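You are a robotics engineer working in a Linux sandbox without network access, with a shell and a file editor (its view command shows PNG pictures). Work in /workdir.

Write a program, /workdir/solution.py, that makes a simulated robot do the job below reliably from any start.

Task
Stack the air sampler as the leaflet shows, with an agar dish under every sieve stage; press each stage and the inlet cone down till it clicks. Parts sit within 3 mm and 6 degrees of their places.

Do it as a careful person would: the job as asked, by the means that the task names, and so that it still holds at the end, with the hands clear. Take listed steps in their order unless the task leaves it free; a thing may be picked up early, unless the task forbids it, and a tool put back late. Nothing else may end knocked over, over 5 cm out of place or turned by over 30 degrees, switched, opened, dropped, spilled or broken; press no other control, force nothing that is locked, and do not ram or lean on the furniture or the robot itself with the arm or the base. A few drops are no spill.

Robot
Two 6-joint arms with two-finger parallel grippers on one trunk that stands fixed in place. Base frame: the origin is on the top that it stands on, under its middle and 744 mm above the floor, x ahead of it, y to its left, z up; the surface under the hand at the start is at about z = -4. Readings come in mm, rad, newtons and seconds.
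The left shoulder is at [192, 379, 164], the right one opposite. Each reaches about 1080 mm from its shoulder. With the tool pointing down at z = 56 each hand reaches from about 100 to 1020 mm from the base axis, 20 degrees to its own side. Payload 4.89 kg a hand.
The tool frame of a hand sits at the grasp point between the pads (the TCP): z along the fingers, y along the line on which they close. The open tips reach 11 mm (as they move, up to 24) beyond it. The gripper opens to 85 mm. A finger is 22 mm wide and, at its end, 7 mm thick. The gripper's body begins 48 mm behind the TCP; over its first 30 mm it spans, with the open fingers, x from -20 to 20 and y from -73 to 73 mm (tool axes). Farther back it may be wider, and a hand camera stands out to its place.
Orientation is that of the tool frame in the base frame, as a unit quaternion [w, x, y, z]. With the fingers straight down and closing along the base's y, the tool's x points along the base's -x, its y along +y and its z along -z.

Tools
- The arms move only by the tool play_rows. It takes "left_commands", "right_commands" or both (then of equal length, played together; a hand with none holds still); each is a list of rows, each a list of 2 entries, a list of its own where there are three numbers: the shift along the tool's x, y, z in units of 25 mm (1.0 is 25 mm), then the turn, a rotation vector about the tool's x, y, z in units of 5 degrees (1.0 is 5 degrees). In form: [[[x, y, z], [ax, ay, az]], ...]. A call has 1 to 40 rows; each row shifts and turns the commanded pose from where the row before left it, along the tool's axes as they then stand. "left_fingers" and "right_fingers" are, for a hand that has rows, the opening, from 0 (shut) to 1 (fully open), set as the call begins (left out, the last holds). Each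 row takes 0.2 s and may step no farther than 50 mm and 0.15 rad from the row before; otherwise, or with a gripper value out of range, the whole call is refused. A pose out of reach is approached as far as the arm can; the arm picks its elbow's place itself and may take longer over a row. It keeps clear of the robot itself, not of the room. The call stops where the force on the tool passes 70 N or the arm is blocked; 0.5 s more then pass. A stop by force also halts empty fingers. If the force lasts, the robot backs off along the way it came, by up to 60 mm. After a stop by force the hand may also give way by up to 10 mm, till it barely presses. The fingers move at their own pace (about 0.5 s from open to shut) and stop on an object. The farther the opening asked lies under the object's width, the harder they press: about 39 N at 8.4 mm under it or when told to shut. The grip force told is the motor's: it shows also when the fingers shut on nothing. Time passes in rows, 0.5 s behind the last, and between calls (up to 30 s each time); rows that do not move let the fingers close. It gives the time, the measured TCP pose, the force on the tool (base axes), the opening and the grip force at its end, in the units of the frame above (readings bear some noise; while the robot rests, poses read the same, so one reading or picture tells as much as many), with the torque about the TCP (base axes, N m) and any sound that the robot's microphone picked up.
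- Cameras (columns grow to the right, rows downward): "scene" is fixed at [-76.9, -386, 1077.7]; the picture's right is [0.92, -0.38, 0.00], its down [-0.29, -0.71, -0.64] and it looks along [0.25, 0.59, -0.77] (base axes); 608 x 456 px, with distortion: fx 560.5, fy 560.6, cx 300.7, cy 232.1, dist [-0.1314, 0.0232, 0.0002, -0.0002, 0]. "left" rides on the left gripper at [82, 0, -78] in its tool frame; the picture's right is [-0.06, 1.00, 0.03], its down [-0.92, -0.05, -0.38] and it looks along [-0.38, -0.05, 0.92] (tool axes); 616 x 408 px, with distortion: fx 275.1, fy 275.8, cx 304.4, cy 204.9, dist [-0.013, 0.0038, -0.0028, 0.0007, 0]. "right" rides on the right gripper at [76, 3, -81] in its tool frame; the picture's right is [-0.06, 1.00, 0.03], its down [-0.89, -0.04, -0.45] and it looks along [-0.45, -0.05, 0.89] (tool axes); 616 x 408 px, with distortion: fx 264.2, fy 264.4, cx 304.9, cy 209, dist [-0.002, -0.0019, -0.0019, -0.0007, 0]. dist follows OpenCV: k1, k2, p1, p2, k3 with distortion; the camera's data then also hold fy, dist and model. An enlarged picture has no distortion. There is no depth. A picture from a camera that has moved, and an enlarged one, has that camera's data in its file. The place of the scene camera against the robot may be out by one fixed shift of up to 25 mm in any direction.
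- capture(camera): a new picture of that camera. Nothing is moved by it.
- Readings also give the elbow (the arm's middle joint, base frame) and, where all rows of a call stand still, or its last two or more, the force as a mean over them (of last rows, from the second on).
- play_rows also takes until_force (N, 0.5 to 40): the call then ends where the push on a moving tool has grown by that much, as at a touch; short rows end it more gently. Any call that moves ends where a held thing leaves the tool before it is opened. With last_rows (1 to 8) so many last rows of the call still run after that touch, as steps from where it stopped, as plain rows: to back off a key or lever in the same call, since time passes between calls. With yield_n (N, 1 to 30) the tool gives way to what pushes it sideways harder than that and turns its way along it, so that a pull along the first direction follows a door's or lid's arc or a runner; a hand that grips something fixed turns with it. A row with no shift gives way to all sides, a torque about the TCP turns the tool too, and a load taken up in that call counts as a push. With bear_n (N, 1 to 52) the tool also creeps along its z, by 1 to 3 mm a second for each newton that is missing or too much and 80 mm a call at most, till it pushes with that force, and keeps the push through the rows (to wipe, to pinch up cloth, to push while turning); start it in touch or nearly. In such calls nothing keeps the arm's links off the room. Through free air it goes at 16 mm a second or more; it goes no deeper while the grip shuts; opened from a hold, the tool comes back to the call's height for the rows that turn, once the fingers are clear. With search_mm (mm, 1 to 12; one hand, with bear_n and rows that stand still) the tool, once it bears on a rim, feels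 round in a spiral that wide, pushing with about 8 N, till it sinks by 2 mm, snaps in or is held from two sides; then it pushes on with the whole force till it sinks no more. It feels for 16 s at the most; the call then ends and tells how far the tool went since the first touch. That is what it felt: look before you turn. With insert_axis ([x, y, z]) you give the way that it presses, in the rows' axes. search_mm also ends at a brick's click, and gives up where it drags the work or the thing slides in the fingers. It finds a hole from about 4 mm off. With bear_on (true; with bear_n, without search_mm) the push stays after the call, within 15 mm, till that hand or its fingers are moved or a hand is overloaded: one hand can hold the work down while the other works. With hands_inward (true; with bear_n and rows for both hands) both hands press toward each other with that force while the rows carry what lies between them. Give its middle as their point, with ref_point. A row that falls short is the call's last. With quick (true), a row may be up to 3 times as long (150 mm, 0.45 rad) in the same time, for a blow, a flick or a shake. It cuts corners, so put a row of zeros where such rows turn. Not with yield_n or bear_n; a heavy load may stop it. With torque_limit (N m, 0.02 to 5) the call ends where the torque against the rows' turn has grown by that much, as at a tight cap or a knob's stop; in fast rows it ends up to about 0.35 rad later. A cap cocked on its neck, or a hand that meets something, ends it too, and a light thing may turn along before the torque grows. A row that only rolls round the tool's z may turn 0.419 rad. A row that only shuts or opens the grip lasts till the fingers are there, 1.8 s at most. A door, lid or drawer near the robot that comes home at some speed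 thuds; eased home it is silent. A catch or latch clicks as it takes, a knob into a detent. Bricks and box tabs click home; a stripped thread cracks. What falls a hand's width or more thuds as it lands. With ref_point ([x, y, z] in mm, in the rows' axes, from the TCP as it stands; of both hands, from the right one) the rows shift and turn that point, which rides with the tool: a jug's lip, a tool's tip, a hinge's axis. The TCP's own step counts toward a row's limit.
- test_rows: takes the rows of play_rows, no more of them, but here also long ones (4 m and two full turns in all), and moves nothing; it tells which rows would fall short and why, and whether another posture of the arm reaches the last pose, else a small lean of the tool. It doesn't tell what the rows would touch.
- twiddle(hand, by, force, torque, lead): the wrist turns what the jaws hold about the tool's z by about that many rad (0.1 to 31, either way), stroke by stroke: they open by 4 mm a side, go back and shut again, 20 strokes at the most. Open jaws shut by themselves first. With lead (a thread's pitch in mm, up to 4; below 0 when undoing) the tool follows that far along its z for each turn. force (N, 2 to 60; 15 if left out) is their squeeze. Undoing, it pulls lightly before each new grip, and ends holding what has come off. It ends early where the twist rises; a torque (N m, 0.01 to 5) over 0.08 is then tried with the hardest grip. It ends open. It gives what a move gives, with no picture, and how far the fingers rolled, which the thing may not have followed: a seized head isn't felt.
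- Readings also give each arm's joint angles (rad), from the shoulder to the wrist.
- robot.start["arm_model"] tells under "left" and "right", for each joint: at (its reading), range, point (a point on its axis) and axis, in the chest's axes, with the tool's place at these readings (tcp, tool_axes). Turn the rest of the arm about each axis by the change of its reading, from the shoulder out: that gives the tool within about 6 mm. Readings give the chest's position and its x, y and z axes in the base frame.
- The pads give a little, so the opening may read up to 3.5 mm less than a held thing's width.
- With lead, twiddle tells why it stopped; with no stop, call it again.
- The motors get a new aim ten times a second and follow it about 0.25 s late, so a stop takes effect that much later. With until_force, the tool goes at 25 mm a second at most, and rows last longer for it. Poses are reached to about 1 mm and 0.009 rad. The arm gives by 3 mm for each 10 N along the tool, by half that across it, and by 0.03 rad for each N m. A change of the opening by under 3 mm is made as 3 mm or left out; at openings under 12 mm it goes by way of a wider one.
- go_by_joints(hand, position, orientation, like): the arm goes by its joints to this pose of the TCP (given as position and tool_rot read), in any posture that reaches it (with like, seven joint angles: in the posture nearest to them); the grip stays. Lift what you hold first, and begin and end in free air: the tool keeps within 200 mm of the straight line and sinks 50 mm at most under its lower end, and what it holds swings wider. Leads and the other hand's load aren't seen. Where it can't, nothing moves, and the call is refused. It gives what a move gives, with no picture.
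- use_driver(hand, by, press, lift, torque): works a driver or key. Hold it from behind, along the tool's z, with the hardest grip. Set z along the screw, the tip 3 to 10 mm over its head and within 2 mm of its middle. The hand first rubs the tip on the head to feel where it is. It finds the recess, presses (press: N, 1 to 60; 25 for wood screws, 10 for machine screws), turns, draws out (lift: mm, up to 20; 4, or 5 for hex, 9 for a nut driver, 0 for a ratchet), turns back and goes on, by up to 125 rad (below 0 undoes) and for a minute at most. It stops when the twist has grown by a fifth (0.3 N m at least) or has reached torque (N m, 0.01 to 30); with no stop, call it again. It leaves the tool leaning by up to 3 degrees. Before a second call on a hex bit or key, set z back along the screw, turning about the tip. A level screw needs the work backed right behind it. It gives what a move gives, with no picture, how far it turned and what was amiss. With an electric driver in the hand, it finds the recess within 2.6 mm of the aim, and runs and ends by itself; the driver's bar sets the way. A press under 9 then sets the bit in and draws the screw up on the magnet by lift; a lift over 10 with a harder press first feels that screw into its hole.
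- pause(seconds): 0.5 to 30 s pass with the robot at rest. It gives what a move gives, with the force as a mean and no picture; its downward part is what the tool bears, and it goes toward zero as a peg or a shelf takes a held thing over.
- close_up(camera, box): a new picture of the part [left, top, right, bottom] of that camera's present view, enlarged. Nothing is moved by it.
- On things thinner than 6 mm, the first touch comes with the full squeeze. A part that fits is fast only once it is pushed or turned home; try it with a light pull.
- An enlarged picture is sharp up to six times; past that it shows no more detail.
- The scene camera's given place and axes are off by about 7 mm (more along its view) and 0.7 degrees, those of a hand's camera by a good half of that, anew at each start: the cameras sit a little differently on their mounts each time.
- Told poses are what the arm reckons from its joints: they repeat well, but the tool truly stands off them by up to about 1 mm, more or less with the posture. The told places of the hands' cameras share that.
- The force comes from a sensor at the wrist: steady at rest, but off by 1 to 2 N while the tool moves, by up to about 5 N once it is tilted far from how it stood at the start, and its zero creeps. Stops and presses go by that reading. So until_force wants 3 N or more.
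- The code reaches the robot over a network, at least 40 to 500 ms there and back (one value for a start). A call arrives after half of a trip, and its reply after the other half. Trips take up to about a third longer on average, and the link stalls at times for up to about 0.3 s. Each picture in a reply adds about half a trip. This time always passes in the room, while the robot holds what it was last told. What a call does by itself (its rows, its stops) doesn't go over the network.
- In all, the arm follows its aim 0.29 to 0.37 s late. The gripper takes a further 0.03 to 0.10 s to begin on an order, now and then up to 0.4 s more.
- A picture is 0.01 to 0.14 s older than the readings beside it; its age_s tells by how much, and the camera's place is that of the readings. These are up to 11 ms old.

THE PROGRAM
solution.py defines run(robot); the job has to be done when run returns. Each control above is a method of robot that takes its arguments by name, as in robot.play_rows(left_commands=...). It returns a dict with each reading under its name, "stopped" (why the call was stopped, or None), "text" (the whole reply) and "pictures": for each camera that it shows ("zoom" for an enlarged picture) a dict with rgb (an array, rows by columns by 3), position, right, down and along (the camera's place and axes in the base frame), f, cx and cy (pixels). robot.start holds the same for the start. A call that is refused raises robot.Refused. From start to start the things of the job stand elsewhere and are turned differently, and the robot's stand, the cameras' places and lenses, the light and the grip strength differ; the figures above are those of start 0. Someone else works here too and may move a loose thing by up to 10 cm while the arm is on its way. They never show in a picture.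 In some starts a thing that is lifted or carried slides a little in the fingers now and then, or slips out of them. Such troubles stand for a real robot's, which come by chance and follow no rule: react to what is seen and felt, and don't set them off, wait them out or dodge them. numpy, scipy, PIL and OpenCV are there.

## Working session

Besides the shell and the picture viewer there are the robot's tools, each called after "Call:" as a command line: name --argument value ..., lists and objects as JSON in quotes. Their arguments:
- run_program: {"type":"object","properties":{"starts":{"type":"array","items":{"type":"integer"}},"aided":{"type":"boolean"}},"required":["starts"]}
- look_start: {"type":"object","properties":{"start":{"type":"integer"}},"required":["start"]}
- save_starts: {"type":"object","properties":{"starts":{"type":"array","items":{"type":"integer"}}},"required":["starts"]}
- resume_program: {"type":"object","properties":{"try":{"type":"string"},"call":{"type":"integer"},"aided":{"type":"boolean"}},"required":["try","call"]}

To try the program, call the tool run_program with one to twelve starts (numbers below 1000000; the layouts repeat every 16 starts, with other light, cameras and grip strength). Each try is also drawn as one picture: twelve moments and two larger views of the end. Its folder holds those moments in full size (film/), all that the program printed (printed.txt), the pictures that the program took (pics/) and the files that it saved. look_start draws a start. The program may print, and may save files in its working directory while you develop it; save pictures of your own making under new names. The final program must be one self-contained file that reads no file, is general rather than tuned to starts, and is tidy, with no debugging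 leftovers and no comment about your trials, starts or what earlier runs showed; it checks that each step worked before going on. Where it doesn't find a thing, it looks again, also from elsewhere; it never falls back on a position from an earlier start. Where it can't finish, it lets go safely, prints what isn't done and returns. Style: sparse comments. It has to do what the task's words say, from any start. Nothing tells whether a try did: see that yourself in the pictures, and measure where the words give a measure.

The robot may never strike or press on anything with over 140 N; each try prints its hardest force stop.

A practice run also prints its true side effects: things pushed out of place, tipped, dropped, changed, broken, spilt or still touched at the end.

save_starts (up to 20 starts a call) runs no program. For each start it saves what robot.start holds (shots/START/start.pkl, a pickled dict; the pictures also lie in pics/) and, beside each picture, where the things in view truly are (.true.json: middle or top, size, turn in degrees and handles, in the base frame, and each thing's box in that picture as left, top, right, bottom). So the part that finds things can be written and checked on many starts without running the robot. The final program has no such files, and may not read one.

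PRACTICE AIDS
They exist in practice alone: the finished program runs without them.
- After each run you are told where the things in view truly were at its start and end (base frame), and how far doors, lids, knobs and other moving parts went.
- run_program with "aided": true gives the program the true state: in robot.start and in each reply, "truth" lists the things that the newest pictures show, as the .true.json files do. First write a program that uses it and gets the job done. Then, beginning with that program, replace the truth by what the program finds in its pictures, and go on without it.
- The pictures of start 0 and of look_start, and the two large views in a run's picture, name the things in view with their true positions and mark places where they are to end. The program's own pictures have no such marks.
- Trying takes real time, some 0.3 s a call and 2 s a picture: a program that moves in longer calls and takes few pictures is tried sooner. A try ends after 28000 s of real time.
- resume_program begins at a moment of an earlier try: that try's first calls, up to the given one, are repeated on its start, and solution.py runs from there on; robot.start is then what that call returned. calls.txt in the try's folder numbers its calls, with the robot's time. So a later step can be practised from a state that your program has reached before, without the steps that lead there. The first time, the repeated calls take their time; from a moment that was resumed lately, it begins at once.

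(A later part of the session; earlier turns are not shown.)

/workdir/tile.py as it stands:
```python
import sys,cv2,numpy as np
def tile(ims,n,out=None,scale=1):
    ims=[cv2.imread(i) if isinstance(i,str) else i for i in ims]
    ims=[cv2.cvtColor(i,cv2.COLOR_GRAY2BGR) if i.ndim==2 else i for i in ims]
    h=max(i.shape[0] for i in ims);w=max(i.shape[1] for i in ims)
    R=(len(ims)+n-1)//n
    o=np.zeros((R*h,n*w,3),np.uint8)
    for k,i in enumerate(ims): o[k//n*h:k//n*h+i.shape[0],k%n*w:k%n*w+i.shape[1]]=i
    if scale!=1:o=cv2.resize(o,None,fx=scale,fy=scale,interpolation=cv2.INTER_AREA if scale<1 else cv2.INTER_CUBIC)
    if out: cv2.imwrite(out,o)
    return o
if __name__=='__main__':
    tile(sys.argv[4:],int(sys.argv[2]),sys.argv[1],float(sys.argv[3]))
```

View /workdir/v/a.png

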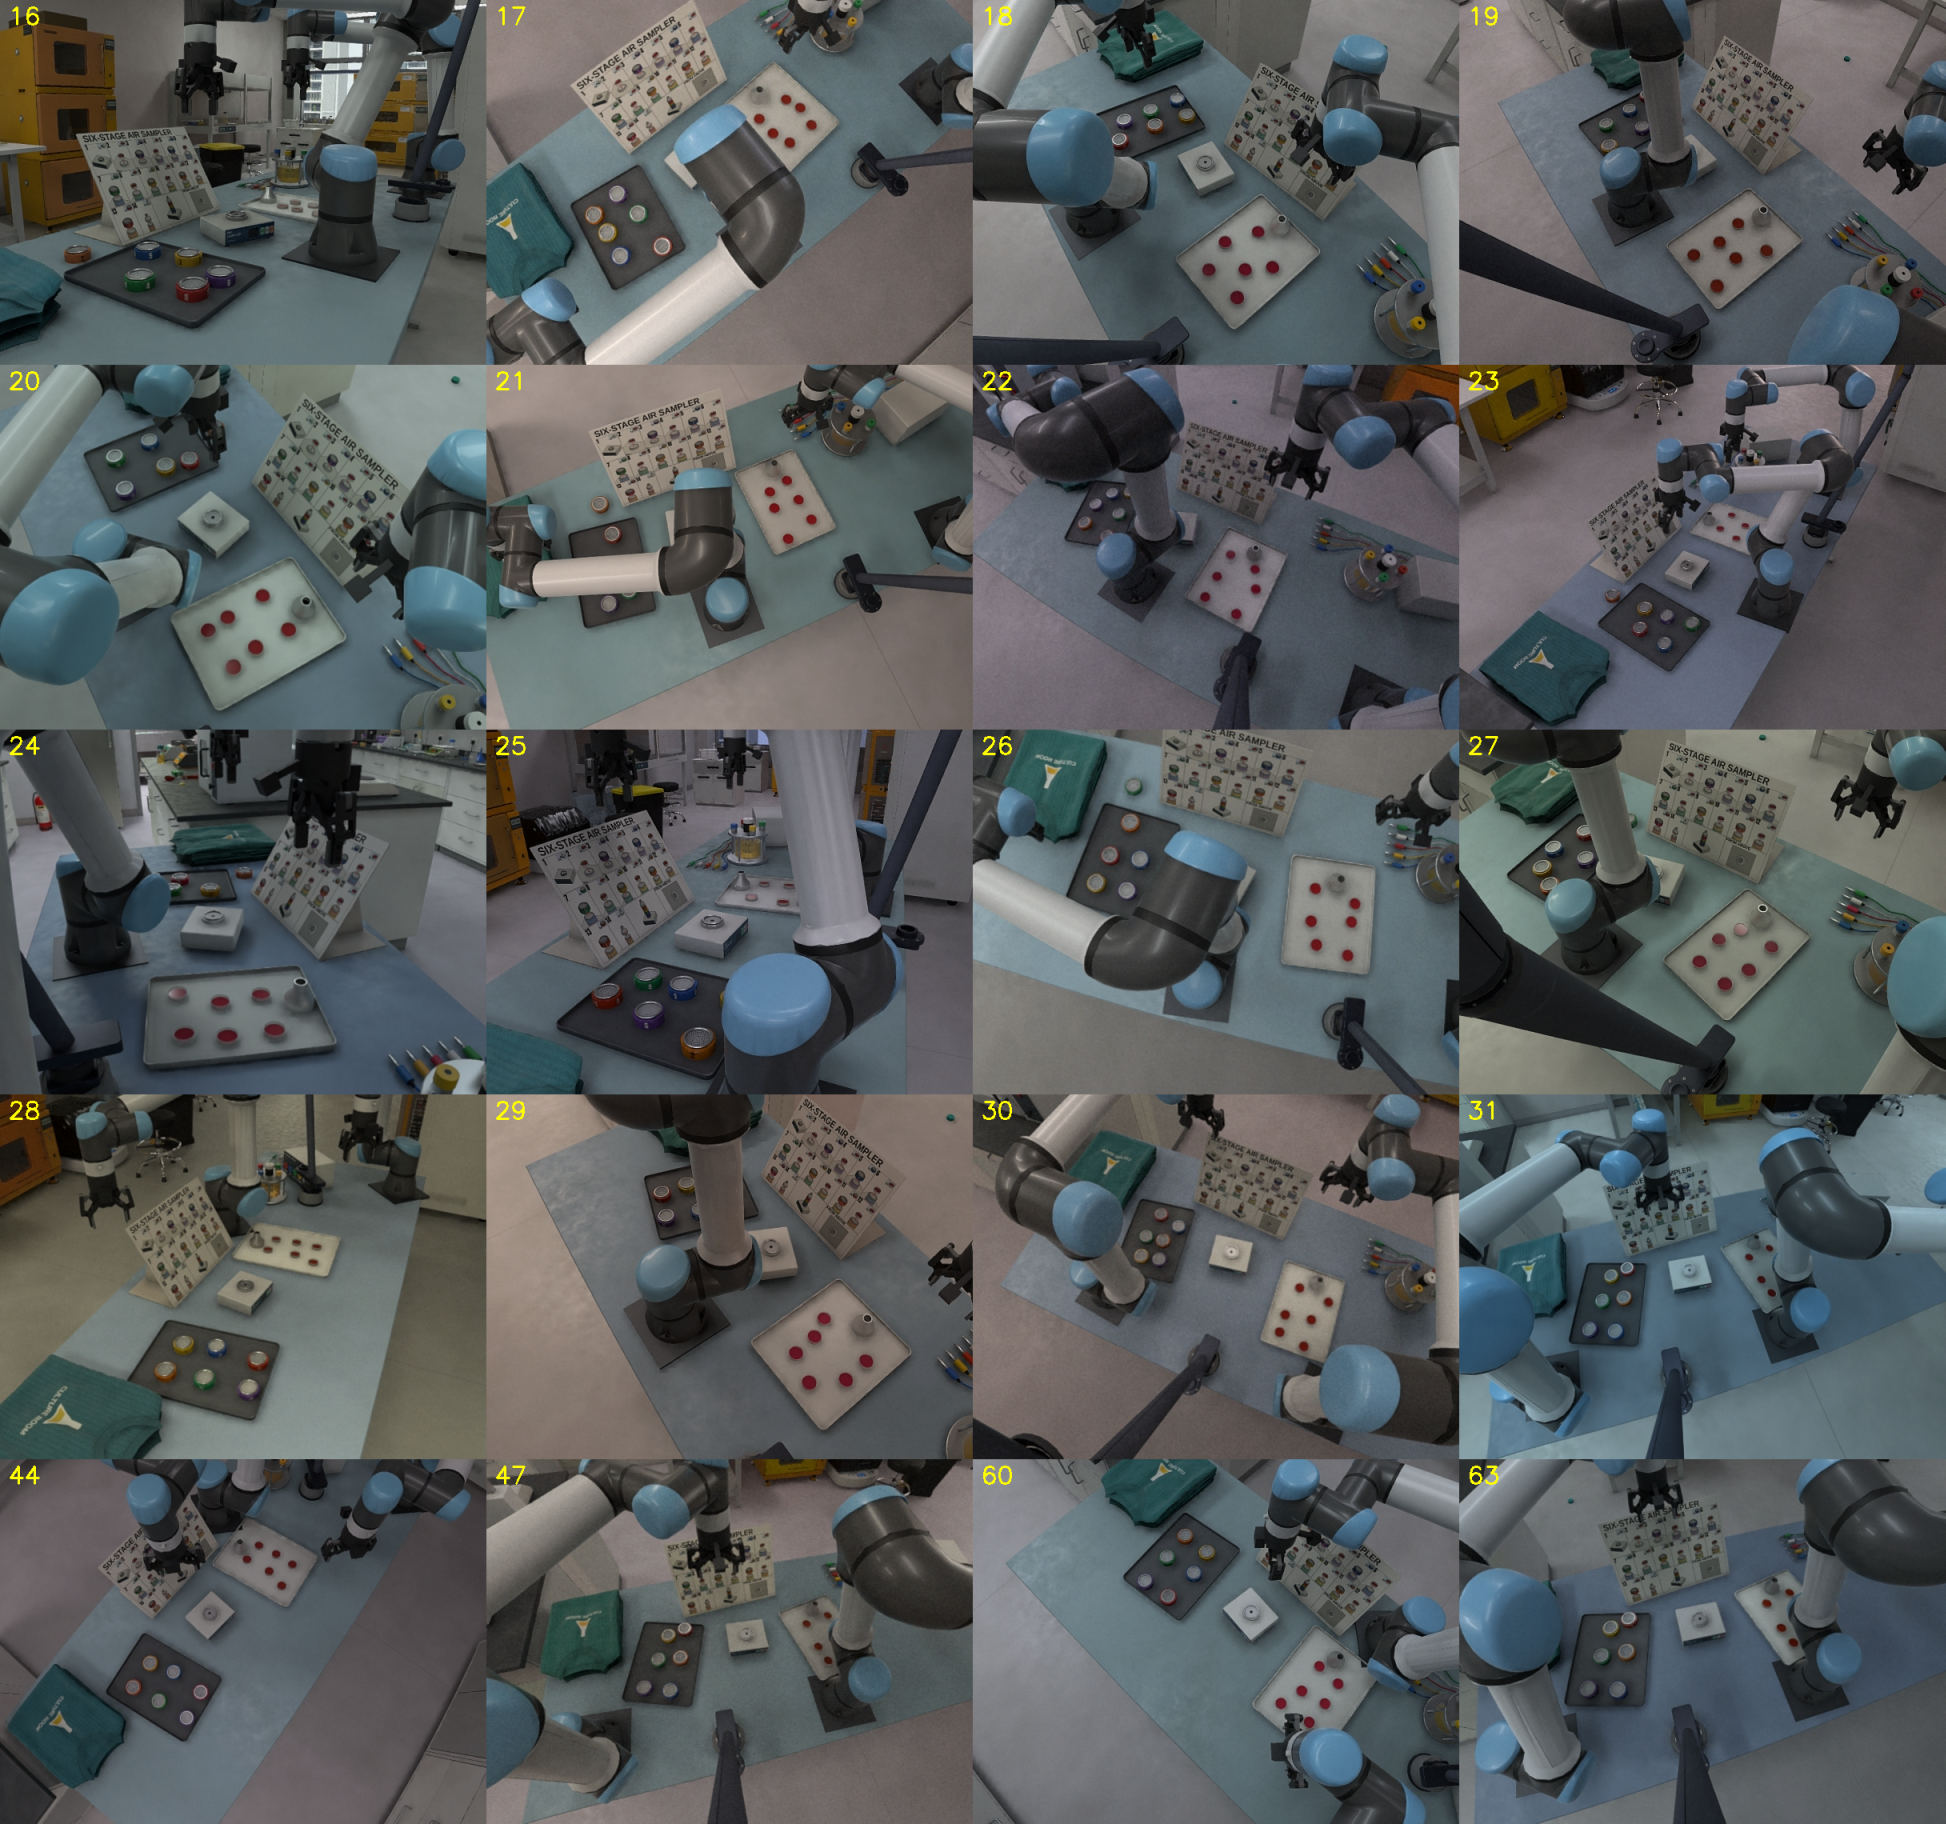

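```bash
cd /workdir; cat > lib0.py <<'E'
import numpy as np, cv2, pickle, time
from scipy.spatial.transform import Rotation as Rot
DOWN=np.diag([-1.,1,-1])
def rz(a): return Rot.from_rotvec([0,0,a]).as_matrix()
def ry(a): return Rot.from_rotvec([0,a,0]).as_matrix()
def ori(yaw,tilt=0): return rz(np.radians(yaw))@DOWN@ry(np.radians(tilt))
class A:
    def __init__(s,robot,side): s.r=robot;s.side=side;s.last=robot.start;s.log=[]
    def __getitem__(s,k): return np.array(s.last[s.side+'_'+k])
    def pose(s):
        q=s['tool_rot']; return s['position'],Rot.from_quat(np.roll(q,-1)).as_matrix()
    def play(s,rows,f=None,**k):
        k[s.side+'_commands']=rows
        if f is not None:k[s.side+'_fingers']=f/85
        s.last=s.r.play_rows(**k); return s.last
    def go(s,p,R=None,step=40,f=None,**k):
        p0,R0=s.pose(); p=np.array(p,float)
        if R is None:R=R0
        rv=Rot.from_matrix(R0.T@R).as_rotvec()
        n=int(max(np.linalg.norm(p-p0)/step,np.linalg.norm(rv)/.14))+1
        rows=[]
        for i in range(n):
            Ri=R0@Rot.from_rotvec(rv*i/n).as_matrix()
            rows.append([(Ri.T@(p-p0)/n/25).tolist(),(np.degrees(rv)/n/5).tolist()])
        t=time.time()
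        r=s.play(rows,f,**k)
        p1,R1=s.pose()
        print('go',p,'err',np.round(p1-p,2),np.round(np.degrees(Rot.from_matrix(R.T@R1).as_rotvec()),2),'F',s['wrist_force'],'w',s['gripper_width'],s['grasp_force'],r['stopped'],'t',r['time'],round(time.time()-t,1),extra(r))
        return r
    def snap(s,tag,P=None,half=45):
        if P is None: p=s.r.capture(camera=s.side)['pictures'][s.side]
        else:
            c=s.r.start['pictures'][s.side] if not hasattr(s,'c0') else s.c0
            q=s.r.start[s.side+'_tool_rot'];R0=Rot.from_quat(np.roll(q,-1)).as_matrix();p0=np.array(s.r.start[s.side+'_position'])
            p1,R1=s.pose()
            Q=p0+R0@R1.T@(np.array(P)-p1)-c['position']
            v=np.array([c['right'],c['down'],c['along']])@Q
            u=v[:2]/v[2]*c['f']+[c['cx'],c['cy']];h=half*c['f']/v[2]
            b=[max(0,u[0]-h*1.5),max(0,u[1]-h),min(616,u[0]+h*1.5),min(408,u[1]+h)]
            p=s.r.close_up(camera=s.side,box=[int(x) for x in b])['pictures']['zoom']
        s.log.append((tag,p,{k:v for k,v in s.last.items() if k not in('pictures','truth')}))
        return p
    def save(s): pickle.dump(s.log,open(s.side+'.pkl','wb'))
def extra(r):
    return {k:v for k,v in r.items() if not(k.startswith(('left_','right_','chest')) or 'joints allow' in k or k in('text','time','stopped','truth','pictures'))}
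E
cat lib0.py - > solution.py <<'E'
def run(robot):
    a=A(robot,'left')
    P=np.array([411,415,50.])
    a.go([411,415,250],ori(0))
    for i in range(3): a.go([411,415,250],ori(0))
    for i in range(2):
        a.play([[[0,0,0],[0,0,0]]]*2); print(a['position'],a['tool_rot'])
    for yaw,h in [(0,120),(0,20),(-90,20),(-90,120),(90,120),(90,20)]:
        R=ori(yaw); a.go(P+[0,0,h+20]-R[:,0]*85,R); a.snap('base',P,40)
    a.go(P+[0,0,60],ori(90,-35));a.snap('base',P,40)
    a.go(P+[0,-50,30],ori(90,-55));a.snap('base',P,40)
    a.go(P+[0,0,100],ori(0))
    for name,P in [('stage',[283,635,20.]),('dish',[310,150,6.])]:
        P=np.array(P)
        a.go(P+[0,0,130],ori(0))
        for yaw,h in [(0,40),(90,40)]:
            R=ori(yaw); a.go(P+[0,0,h+20]-R[:,0]*85,R); a.snap(name,P,40)
        a.go(P+[0,0,40],ori(90));a.snap(name,P,40);a.snap(name)
        a.go(P+[0,-50,50],ori(90,-45));a.snap(name,P,40)
        a.go(P+[0,0,130],ori(0))
        a.go([411,415,200],ori(0))
    P=np.array([461,97,30.])
    a.go(P+[0,0,130],ori(0))
    a.go(P+[85,0,70],ori(0));a.snap('cone',P,45)
    a.go(P+[0,0,70],ori(0));a.snap('cone',P,45)
    a.go(P+[-70,0,50],ori(0,-50));a.snap('cone',P,45)
    a.go([300,280,100],ori(0))
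    for w in [85,70,56,46,37,25,0]:
        a.go([300,280,30],ori(0),f=w)
        a.go([300,280,-10],step=2,until_force=4)
        r=robot.pause(seconds=.5);a.last=r;print(w,a['gripper_width'],a['position'],a['wrist_force'])
        a.go([300,280,50],ori(0))
        if w in(56,37):a.snap('fing')
    a.save()
E
```

```text
(no output)
```

Call:
run_program --starts '[7]'

```text
start 7: the program ran to its end; ended at 108 s after 85 calls; force stops 0; side effects: none; picture: runs/005_start7/film.png
truly, at the start (base frame, mm): small agar dish middle [225.0, 121.0, 3.0], turned 158.0 degrees; small agar dish middle [228.0, 53.0, 3.0], turned -146.0 degrees; small agar dish middle [310.0, 150.0, 3.0], turned -18.0 degrees; small agar dish middle [304.0, 56.0, 3.0], turned -83.0 degrees; small agar dish middle [397.0, 122.0, 3.0], turned -174.0 degrees; small agar dish middle [387.0, 15.0, 3.0], turned -97.0 degrees; purple sieve stage middle [380.0, 645.0, 9.0], turned 86.0 degrees; blue sieve stage middle [332.0, 754.0, 9.0], turned -154.0 degrees; green sieve stage middle [283.0, 635.0, 9.0], turned 102.0 degrees; yellow sieve stage middle [471.0, 647.0, 9.0], turned 72.0 degrees; orange sieve stage middle [615.0, 644.0, 5.0], turned 54.0 degrees; red sieve stage middle [441.0, 734.0, 9.0], turned 53.0 degrees; inlet cone middle [461.0, 97.0, 24.0], turned -35.0 degrees; air sampler pump middle [411.0, 415.0, 23.0], turned -94.0 degrees; agar tray middle [341.0, 86.0, 0.0], turned -94.0 degrees; blue plug middle [525.0, -116.0, 1.0], turned 174.0 degrees
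truly, at the end (base frame, mm): small agar dish middle [225.0, 121.0, 3.0], turned 158.0 degrees; small agar dish middle [228.0, 53.0, 3.0], turned -146.0 degrees; small agar dish middle [310.0, 150.0, 3.0], turned -18.0 degrees; small agar dish middle [304.0, 56.0, 3.0], turned -83.0 degrees; small agar dish middle [427.0, 163.0, 3.0], turned -174.0 degrees; small agar dish middle [387.0, 15.0, 3.0], turned -97.0 degrees; purple sieve stage middle [380.0, 645.0, 9.0], turned 86.0 degrees; blue sieve stage middle [332.0, 754.0, 9.0], turned -154.0 degrees; green sieve stage middle [283.0, 635.0, 9.0], turned 102.0 degrees; yellow sieve stage middle [471.0, 647.0, 9.0], turned 72.0 degrees; orange sieve stage middle [615.0, 644.0, 5.0], turned 54.0 degrees; red sieve stage middle [441.0, 734.0, 9.0], turned 53.0 degrees; inlet cone middle [461.0, 97.0, 24.0], turned -35.0 degrees; air sampler pump middle [411.0, 415.0, 23.0], turned -94.0 degrees; agar tray middle [341.0, 86.0, 0.0], turned -94.0 degrees; blue plug middle [525.0, -116.0, 1.0], turned 174.0 degrees
y as much as was asked; the commanded pose now lies on the row's line, as far along as the tool got t 88.5 1.5 {'stopped in row 9 (left hand)': "the force on the tool changed by as much as was asked; the commanded pose now lies on the row's line, as far along as the tool got"}
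46 46.4 [299.8 280.2  15.5] [ 0.2 -0.3  0.5]
go [300. 280.  50.] err [0.3 0.1 0.2] [ 0.   -0.23  0.23] F [-0.1  0.  -0.3] w 46.4 0.0 None t 90.5 0.6 {}
go [300. 280.  30.] err [-0.9 -0.5 -0.1] [0.   0.   0.23] F [-0.3  0.   0.1] w 37.3 0.0 None t 92.1 0.9 {}
go [300. 280. -10.] err [-0.7 -0.1 26.6] [ 0.    0.   -0.11] F [ 0.  -0.1  0.8] w 37.3 0.1 stopped in row 9 (left hand): the force on the tool changed by as much as was asked; the commanded pose now lies on the row's line, as far along as the tool got t 94.4 1.5 {'stopped in row 9 (left hand)': "the force on the tool changed by as much as was asked; the commanded pose now lies on the row's line, as far along as the tool got"}
37 37.3 [299.3 279.9  16.6] [-0.1 -0.3  0.5]
go [300. 280.  50.] err [-0.1 -0.2 -0.3] [ 0.   -0.11  0.23] F [ 0.2 -0.2 -0.3] w 37.3 0.0 None t 96.4 0.6 {}
go [300. 280.  30.] err [ 0.  -0.1  0.6] [ 0.    0.   -0.46] F [-0.1 -0.6  0. ] w 25.1 0.2 None t 98.1 1.0 {}
go [300. 280. -10.] err [ 0.1  0.1 27.7] [0. 0. 0.] F [-0.1 -0.5  0.5] w 25.1 0.1 stopped in row 9 (left hand): the force on the tool changed by as much as was asked; the commanded pose now lies on the row's line, as far along as the tool got t 100.5 1.4 {'stopped in row 9 (left hand)': "the force on the tool changed by as much as was asked; the commanded pose now lies on the row's line, as far along as the tool got"}
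25 25.1 [300.1 280.   17.7] [-0.2 -0.7  0.3]
go [300. 280.  50.] err [ 0.1 -0.1  0.1] [ 0.   -0.11  0.23] F [-0.4 -0.2 -0.6] w 25.1 0.0 None t 102.5 0.6 {}
go [300. 280.  30.] err [-0.3  0.  -0.4] [0.   0.34 0.23] F [-0.3 -0.5  0. ] w 0.0 27.7 None t 104.1 1.0 {}
go [300. 280. -10.] err [-0.1  0.  27.8] [ 0.   -0.11 -0.11] F [ 0.3 -0.1  0.6] w 0.0 26.8 stopped in row 8 (left hand): the force on the tool changed by as much as was asked; the commanded pose now lies on the row's line, as far along as the tool got t 106.3 1.5 {'stopped in row 8 (left hand)': "the force on the tool changed by as much as was asked; the commanded pose now lies on the row's line, as far along as the tool got"}
0 0.0 [299.9 280.   17.9] [ 0.8 -0.1  0.3]
go [300. 280.  50.] err [0.1 0.  0.1] [-0.11 -0.34 -0.46] F [-0.1  0.2 -0.3] w 0.0 26.3 None t 108.3 0.6 {}
```

```bash
cd /workdir; cut -c1-150 runs/005_start7/printed.txt; ls runs/005_start7 runs/005_start7/pics | head -30; python3 tile.py v/a.png 3 1 $(ls runs/005_start7/pics/*zoom*.png | head -9);  python3 tile.py v/b.png 3 1 $(ls runs/005_start7/pics/*zoom*.png | tail -n +10) $(ls runs/005_start7/pics/*left*.png | tail -n 4 | sed -n '1p;4p')
```

```text
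go [411. 415. 250.] err [-0.1 -0.2 -0.2] [-0.11  0.23  0.11] F [-0.3 -0.1 -0.4] w 85.3 0.1 None t 1.3 0.9 {}
go [411. 415. 250.] err [0.  0.1 0. ] [0.   0.   0.11] F [-0.4 -0.1 -0.2] w 85.3 0.1 None t 2.3 0.6 {}
go [411. 415. 250.] err [0.  0.1 0. ] [ 0.    0.   -0.46] F [-0.3  0.1 -0.1] w 85.3 0.0 None t 3.2 0.6 {}
go [411. 415. 250.] err [0.  0.1 0. ] [0.   0.   0.11] F [-0.2  0.  -0.3] w 85.3 0.1 None t 4.1 0.6 {}
[411.  415.1 250. ] [0. 0. 1. 0.]
[411.  415.1 250. ] [0. 0. 1. 0.]
go [496. 415. 190.] err [ 0.  -0.4  1. ] [0.   0.11 0.11] F [-0.3 -0.3  0.3] w 85.3 0.0 None t 7.7 0.8 {}
go [496. 415.  90.] err [ 0.6 -0.3 -0.6] [ 0.   -0.46  0.  ] F [ 0.   0.  -0.3] w 85.3 0.0 None t 9.2 0.9 {}
go [411. 330.  90.] err [-0.1 -0.1  0. ] [ 0.32 -0.16  0.16] F [ 0.1  0.1 -0.3] w 85.3 0.1 None t 12.4 2.0 {}
go [411. 330. 190.] err [ 0.2 -0.3  0.8] [-0.4  -0.08  0.08] F [ 0.2 -0.4 -0.3] w 85.3 0.1 None t 13.9 0.9 {}
go [411. 500. 190.] err [  -0.2 -106.1    0.6] [-2.9000e-01  1.0000e-01 -1.1273e+02] F [-0.7 -0.7  0. ] w 85.3 0.0 None t 16.5 1.9 {'left hand out of 
go [411. 500.  90.] err [   0.  -107.4   99.9] [-2.9000e-01  1.0000e-01 -1.1284e+02] F [-0.1 -0.6 -0.1] w 85.3 0.1 None t 17.6 0.7 {'left hand out of 
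go [411. 415. 110.] err [  0.9 -23.2  79.8] [ -33.61   22.64 -107.87] F [-0.1 -0.3 -0.4] w 85.3 0.0 None t 18.6 0.7 {'left hand out of reach, approach
go [411. 365.  80.] err [  0.9  24.9 108.7] [ -52.26   34.53 -101.44] F [-0.3 -0.1  0. ] w 85.3 0.0 None t 19.7 0.7 {'left hand out of reach, approach
go [411. 415. 150.] err [-0.1  0.1  0.3] [0. 0. 0.] F [-0.5  0.  -0.2] w 85.3 0.1 None t 24.5 3.1 {}
go [283. 635. 150.] err [ 0.3 -0.1 -0.7] [0.23 0.   0.11] F [ 0.3 -0.5 -0.2] w 85.3 0.1 None t 26.7 1.7 {}
go [368. 635.  80.] err [ 0.1 -0.1 -0.3] [0.   0.23 0.11] F [-0.2 -0.1 -0.1] w 85.3 0.0 None t 28.0 0.9 {}
go [283. 720.  80.] err [-0.7  0.4 -0.3] [ 0.65 -0.   -0.  ] F [0.1 0.  0. ] w 85.3 0.1 None t 31.2 2.1 {}
go [283. 635.  60.] err [ 0.7 -0.3  0.1] [-0.41 -0.41  0.16] F [-0.1  0.3 -0.2] w 85.3 0.0 None t 32.7 0.9 {}
go [283. 585.  70.] err [ 0.3 27.3 -5.7] [ 1.000e-02  2.504e+01 -1.800e-01] F [-0.7  0.6 -0.7] w 85.3 0.0 None t 34.5 1.1 {'left hand out of reach, ap
go [283. 635. 150.] err [ 0.7 -0.2  0.9] [ 0.    0.   -0.23] F [-0.2  0.  -0.6] w 85.3 0.0 None t 37.7 2.1 {}
go [411. 415. 200.] err [-0.8 -0.7 -1.2] [-0.11  0.34  0.34] F [ 0.5  0.1 -0.1] w 85.3 0.1 None t 39.9 1.7 {}
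go [310. 150. 136.] err [ 0.8  0.2 -0.9] [-0.34 -0.34 -0.34] F [0.5 0.4 0. ] w 85.3 0.1 None t 42.2 1.5 {}
go [395. 150.  66.] err [-0.2 -0.8 -0.4] [0.23 0.34 0.23] F [-0.2 -0.2  0. ] w 85.3 0.1 None t 43.5 1.1 {}
go [310. 235.  66.] err [ 0.2 -0.3 -0.6] [ 0.16 -0.   -0.16] F [ 0.3 -0.4 -0.2] w 85.3 0.2 None t 46.8 2.1 {}
go [310. 150.  46.] err [-0.4  0.2  0. ] [-0.   -0.16 -0.16] F [ 0.2  0.3 -0.1] w 85.3 0.1 None t 48.2 0.9 {}
go [310. 100.  56.] err [ 0.1 -0.2  0.5] [ 0.44  0.36 -0.01] F [-2.1  1.2 -1. ] w 85.3 0.1 None t 50.4 1.3 {}
go [310. 150. 136.] err [0.3 0.  0.1] [ 0.    0.34 -0.23] F [ 0.1 -0.2 -0.3] w 85.3 0.1 None t 53.9 2.2 {}
go [411. 415. 200.] err [0.3 0.  0.7] [0.23 0.   0.34] F [ 0.2 -0.2 -0.4] w 85.3 0.1 None t 56.2 1.7 {}
go [461.  97. 160.] err [-6.7 50.7  4. ] [-0.34 -0.23 -0.34] F [-0.4  0.1 -0.3] w 85.3 0.0 None t 58.5 1.9 {'left hand out of reach, approached as far
go [546.  97. 100.] err [-89.4  50.7  63. ] [-0.23 -0.23 -0.34] F [-0.6  0.  -0.2] w 85.3 0.0 None t 59.5 0.6 {'left hand out of reach, approached as 
go [461.  97. 100.] err [-4.4 50.8 63. ] [-0.23 -0.23 -0.34] F [-0.4 -0.2 -0.2] w 85.3 0.1 None t 60.5 0.6 {'left hand out of reach, approached as far
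go [391.  97.  80.] err [-1.6  0.3  1.1] [0.19 0.2  0.42] F [ 1.2 -1.9 -0.7] w 85.3 0.0 None t 62.8 1.3 {}
go [300. 280. 100.] err [-1.  -0.9 -1.2] [ 0.34 -0.11 -0.34] F [ 0.1 -0.4 -0.5] w 85.3 0.1 None t 65.0 1.4 {}
go [300. 280.  30.] err [0.5 0.9 0. ] [-0.23  0.34  0.11] F [ 0.4 -0.2  0.1] w 85.3 0.2 None t 66.2 0.8 {}
go [300. 280. -10.] err [ 0.4  0.  14.8] [ 0.11 -0.11  0.  ] F [ 0.  -0.1  0.9] w 85.3 0.1 stopped in row 16 (left hand): the force on the tool change
85 85.3 [300.4 279.9   4.8] [ 0.1 -0.5  0.7]
go [300. 280.  50.] err [ 0.1 -0.1  0.1] [-0.11 -0.11  0.11] F [ 0.   0.  -0.8] w 85.3 0.1 None t 72.1 0.7 {}
go [300. 280.  30.] err [-0.2  0.  -0.2] [-0.11 -0.11  0.11] F [-0.1  0.   0.2] w 70.5 0.1 None t 73.7 0.9 {}
go [300. 280. -10.] err [ 0.1  0.  20.1] [0.   0.11 0.  ] F [-0.3 -0.2  0.7] w 70.5 0.1 stopped in row 12 (left hand): the force on the tool changed b
70 70.5 [300.1 280.   10.1] [0.1 0.  0.5]
go [300. 280.  50.] err [-0.4  0.  -0.1] [0.34 0.11 0.11] F [-0.3 -0.1 -0.7] w 70.5 0.0 None t 78.7 0.6 {}
go [300. 280.  30.] err [ 0.2  0.  -0.3] [-0.11 -0.11 -0.34] F [-0.3  0.   0.6] w 56.4 0.0 None t 79.6 0.6 {}
go [300. 280. -10.] err [ 0.5  0.1 23.5] [ 0.11  0.11 -0.  ] F [-0.6  0.2  0.7] w 56.4 0.0 stopped in row 11 (left hand): the force on the tool change
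56 56.4 [300.4 280.1  13.5] [0.1 0.  0.3]
go [300. 280.  50.] err [ 0.2 -0.1  0.5] [0.   0.11 0.23] F [-0.2  0.  -0.4] w 56.4 0.1 None t 84.3 0.6 {}
go [300. 280.  30.] err [-0.5  0.6 -0.6] [-0.11  0.11 -0.46] F [-0.1 -0.5 -0.1] w 46.4 0.0 None t 86.0 1.0 {}
go [300. 280. -10.] err [-0.2  0.3 25.5] [0.11 0.   0.  ] F [-0.1  0.2  0.9] w 46.4 0.1 stopped in row 9 (left hand): the force on the tool changed by
46 46.4 [299.8 280.2  15.5] [ 0.2 -0.3  0.5]
go [300. 280.  50.] err [0.3 0.1 0.2] [ 0.   -0.23  0.23] F [-0.1  0.  -0.3] w 46.4 0.0 None t 90.5 0.6 {}
go [300. 280.  30.] err [-0.9 -0.5 -0.1] [0.   0.   0.23] F [-0.3  0.   0.1] w 37.3 0.0 None t 92.1 0.9 {}
go [300. 280. -10.] err [-0.7 -0.1 26.6] [ 0.    0.   -0.11] F [ 0.  -0.1  0.8] w 37.3 0.1 stopped in row 9 (left hand): the force on the tool changed
37 37.3 [299.3 279.9  16.6] [-0.1 -0.3  0.5]
go [300. 280.  50.] err [-0.1 -0.2 -0.3] [ 0.   -0.11  0.23] F [ 0.2 -0.2 -0.3] w 37.3 0.0 None t 96.4 0.6 {}
go [300. 280.  30.] err [ 0.  -0.1  0.6] [ 0.    0.   -0.46] F [-0.1 -0.6  0. ] w 25.1 0.2 None t 98.1 1.0 {}
go [300. 280. -10.] err [ 0.1  0.1 27.7] [0. 0. 0.] F [-0.1 -0.5  0.5] w 25.1 0.1 stopped in row 9 (left hand): the force on the tool changed by as mu
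25 25.1 [300.1 280.   17.7] [-0.2 -0.7  0.3]
go [300. 280.  50.] err [ 0.1 -0.1  0.1] [ 0.   -0.11  0.23] F [-0.4 -0.2 -0.6] w 25.1 0.0 None t 102.5 0.6 {}
go [300. 280.  30.] err [-0.3  0.  -0.4] [0.   0.34 0.23] F [-0.3 -0.5  0. ] w 0.0 27.7 None t 104.1 1.0 {}
go [300. 280. -10.] err [-0.1  0.  27.8] [ 0.   -0.11 -0.11] F [ 0.3 -0.1  0.6] w 0.0 26.8 stopped in row 8 (left hand): the force on the tool changed
0 0.0 [299.9 280.   17.9] [ 0.8 -0.1  0.3]
go [300. 280.  50.] err [0.1 0.  0.1] [-0.11 -0.34 -0.46] F [-0.1  0.2 -0.3] w 0.0 26.3 None t 108.3 0.6 {}
runs/005_start7:
calls.txt
film
film.png
left.pkl
pics
printed.txt
solution.py

runs/005_start7/pics:
000_left.json
000_left.png
000_right.json
000_right.png
000_scene.json
000_scene.png
009_zoom.json
009_zoom.png
011_zoom.json
011_zoom.png
014_zoom.json
014_zoom.png
016_zoom.json
016_zoom.png
018_zoom.json
018_zoom.png
021_zoom.json
021_zoom.png
023_zoom.json
023_zoom.png
```

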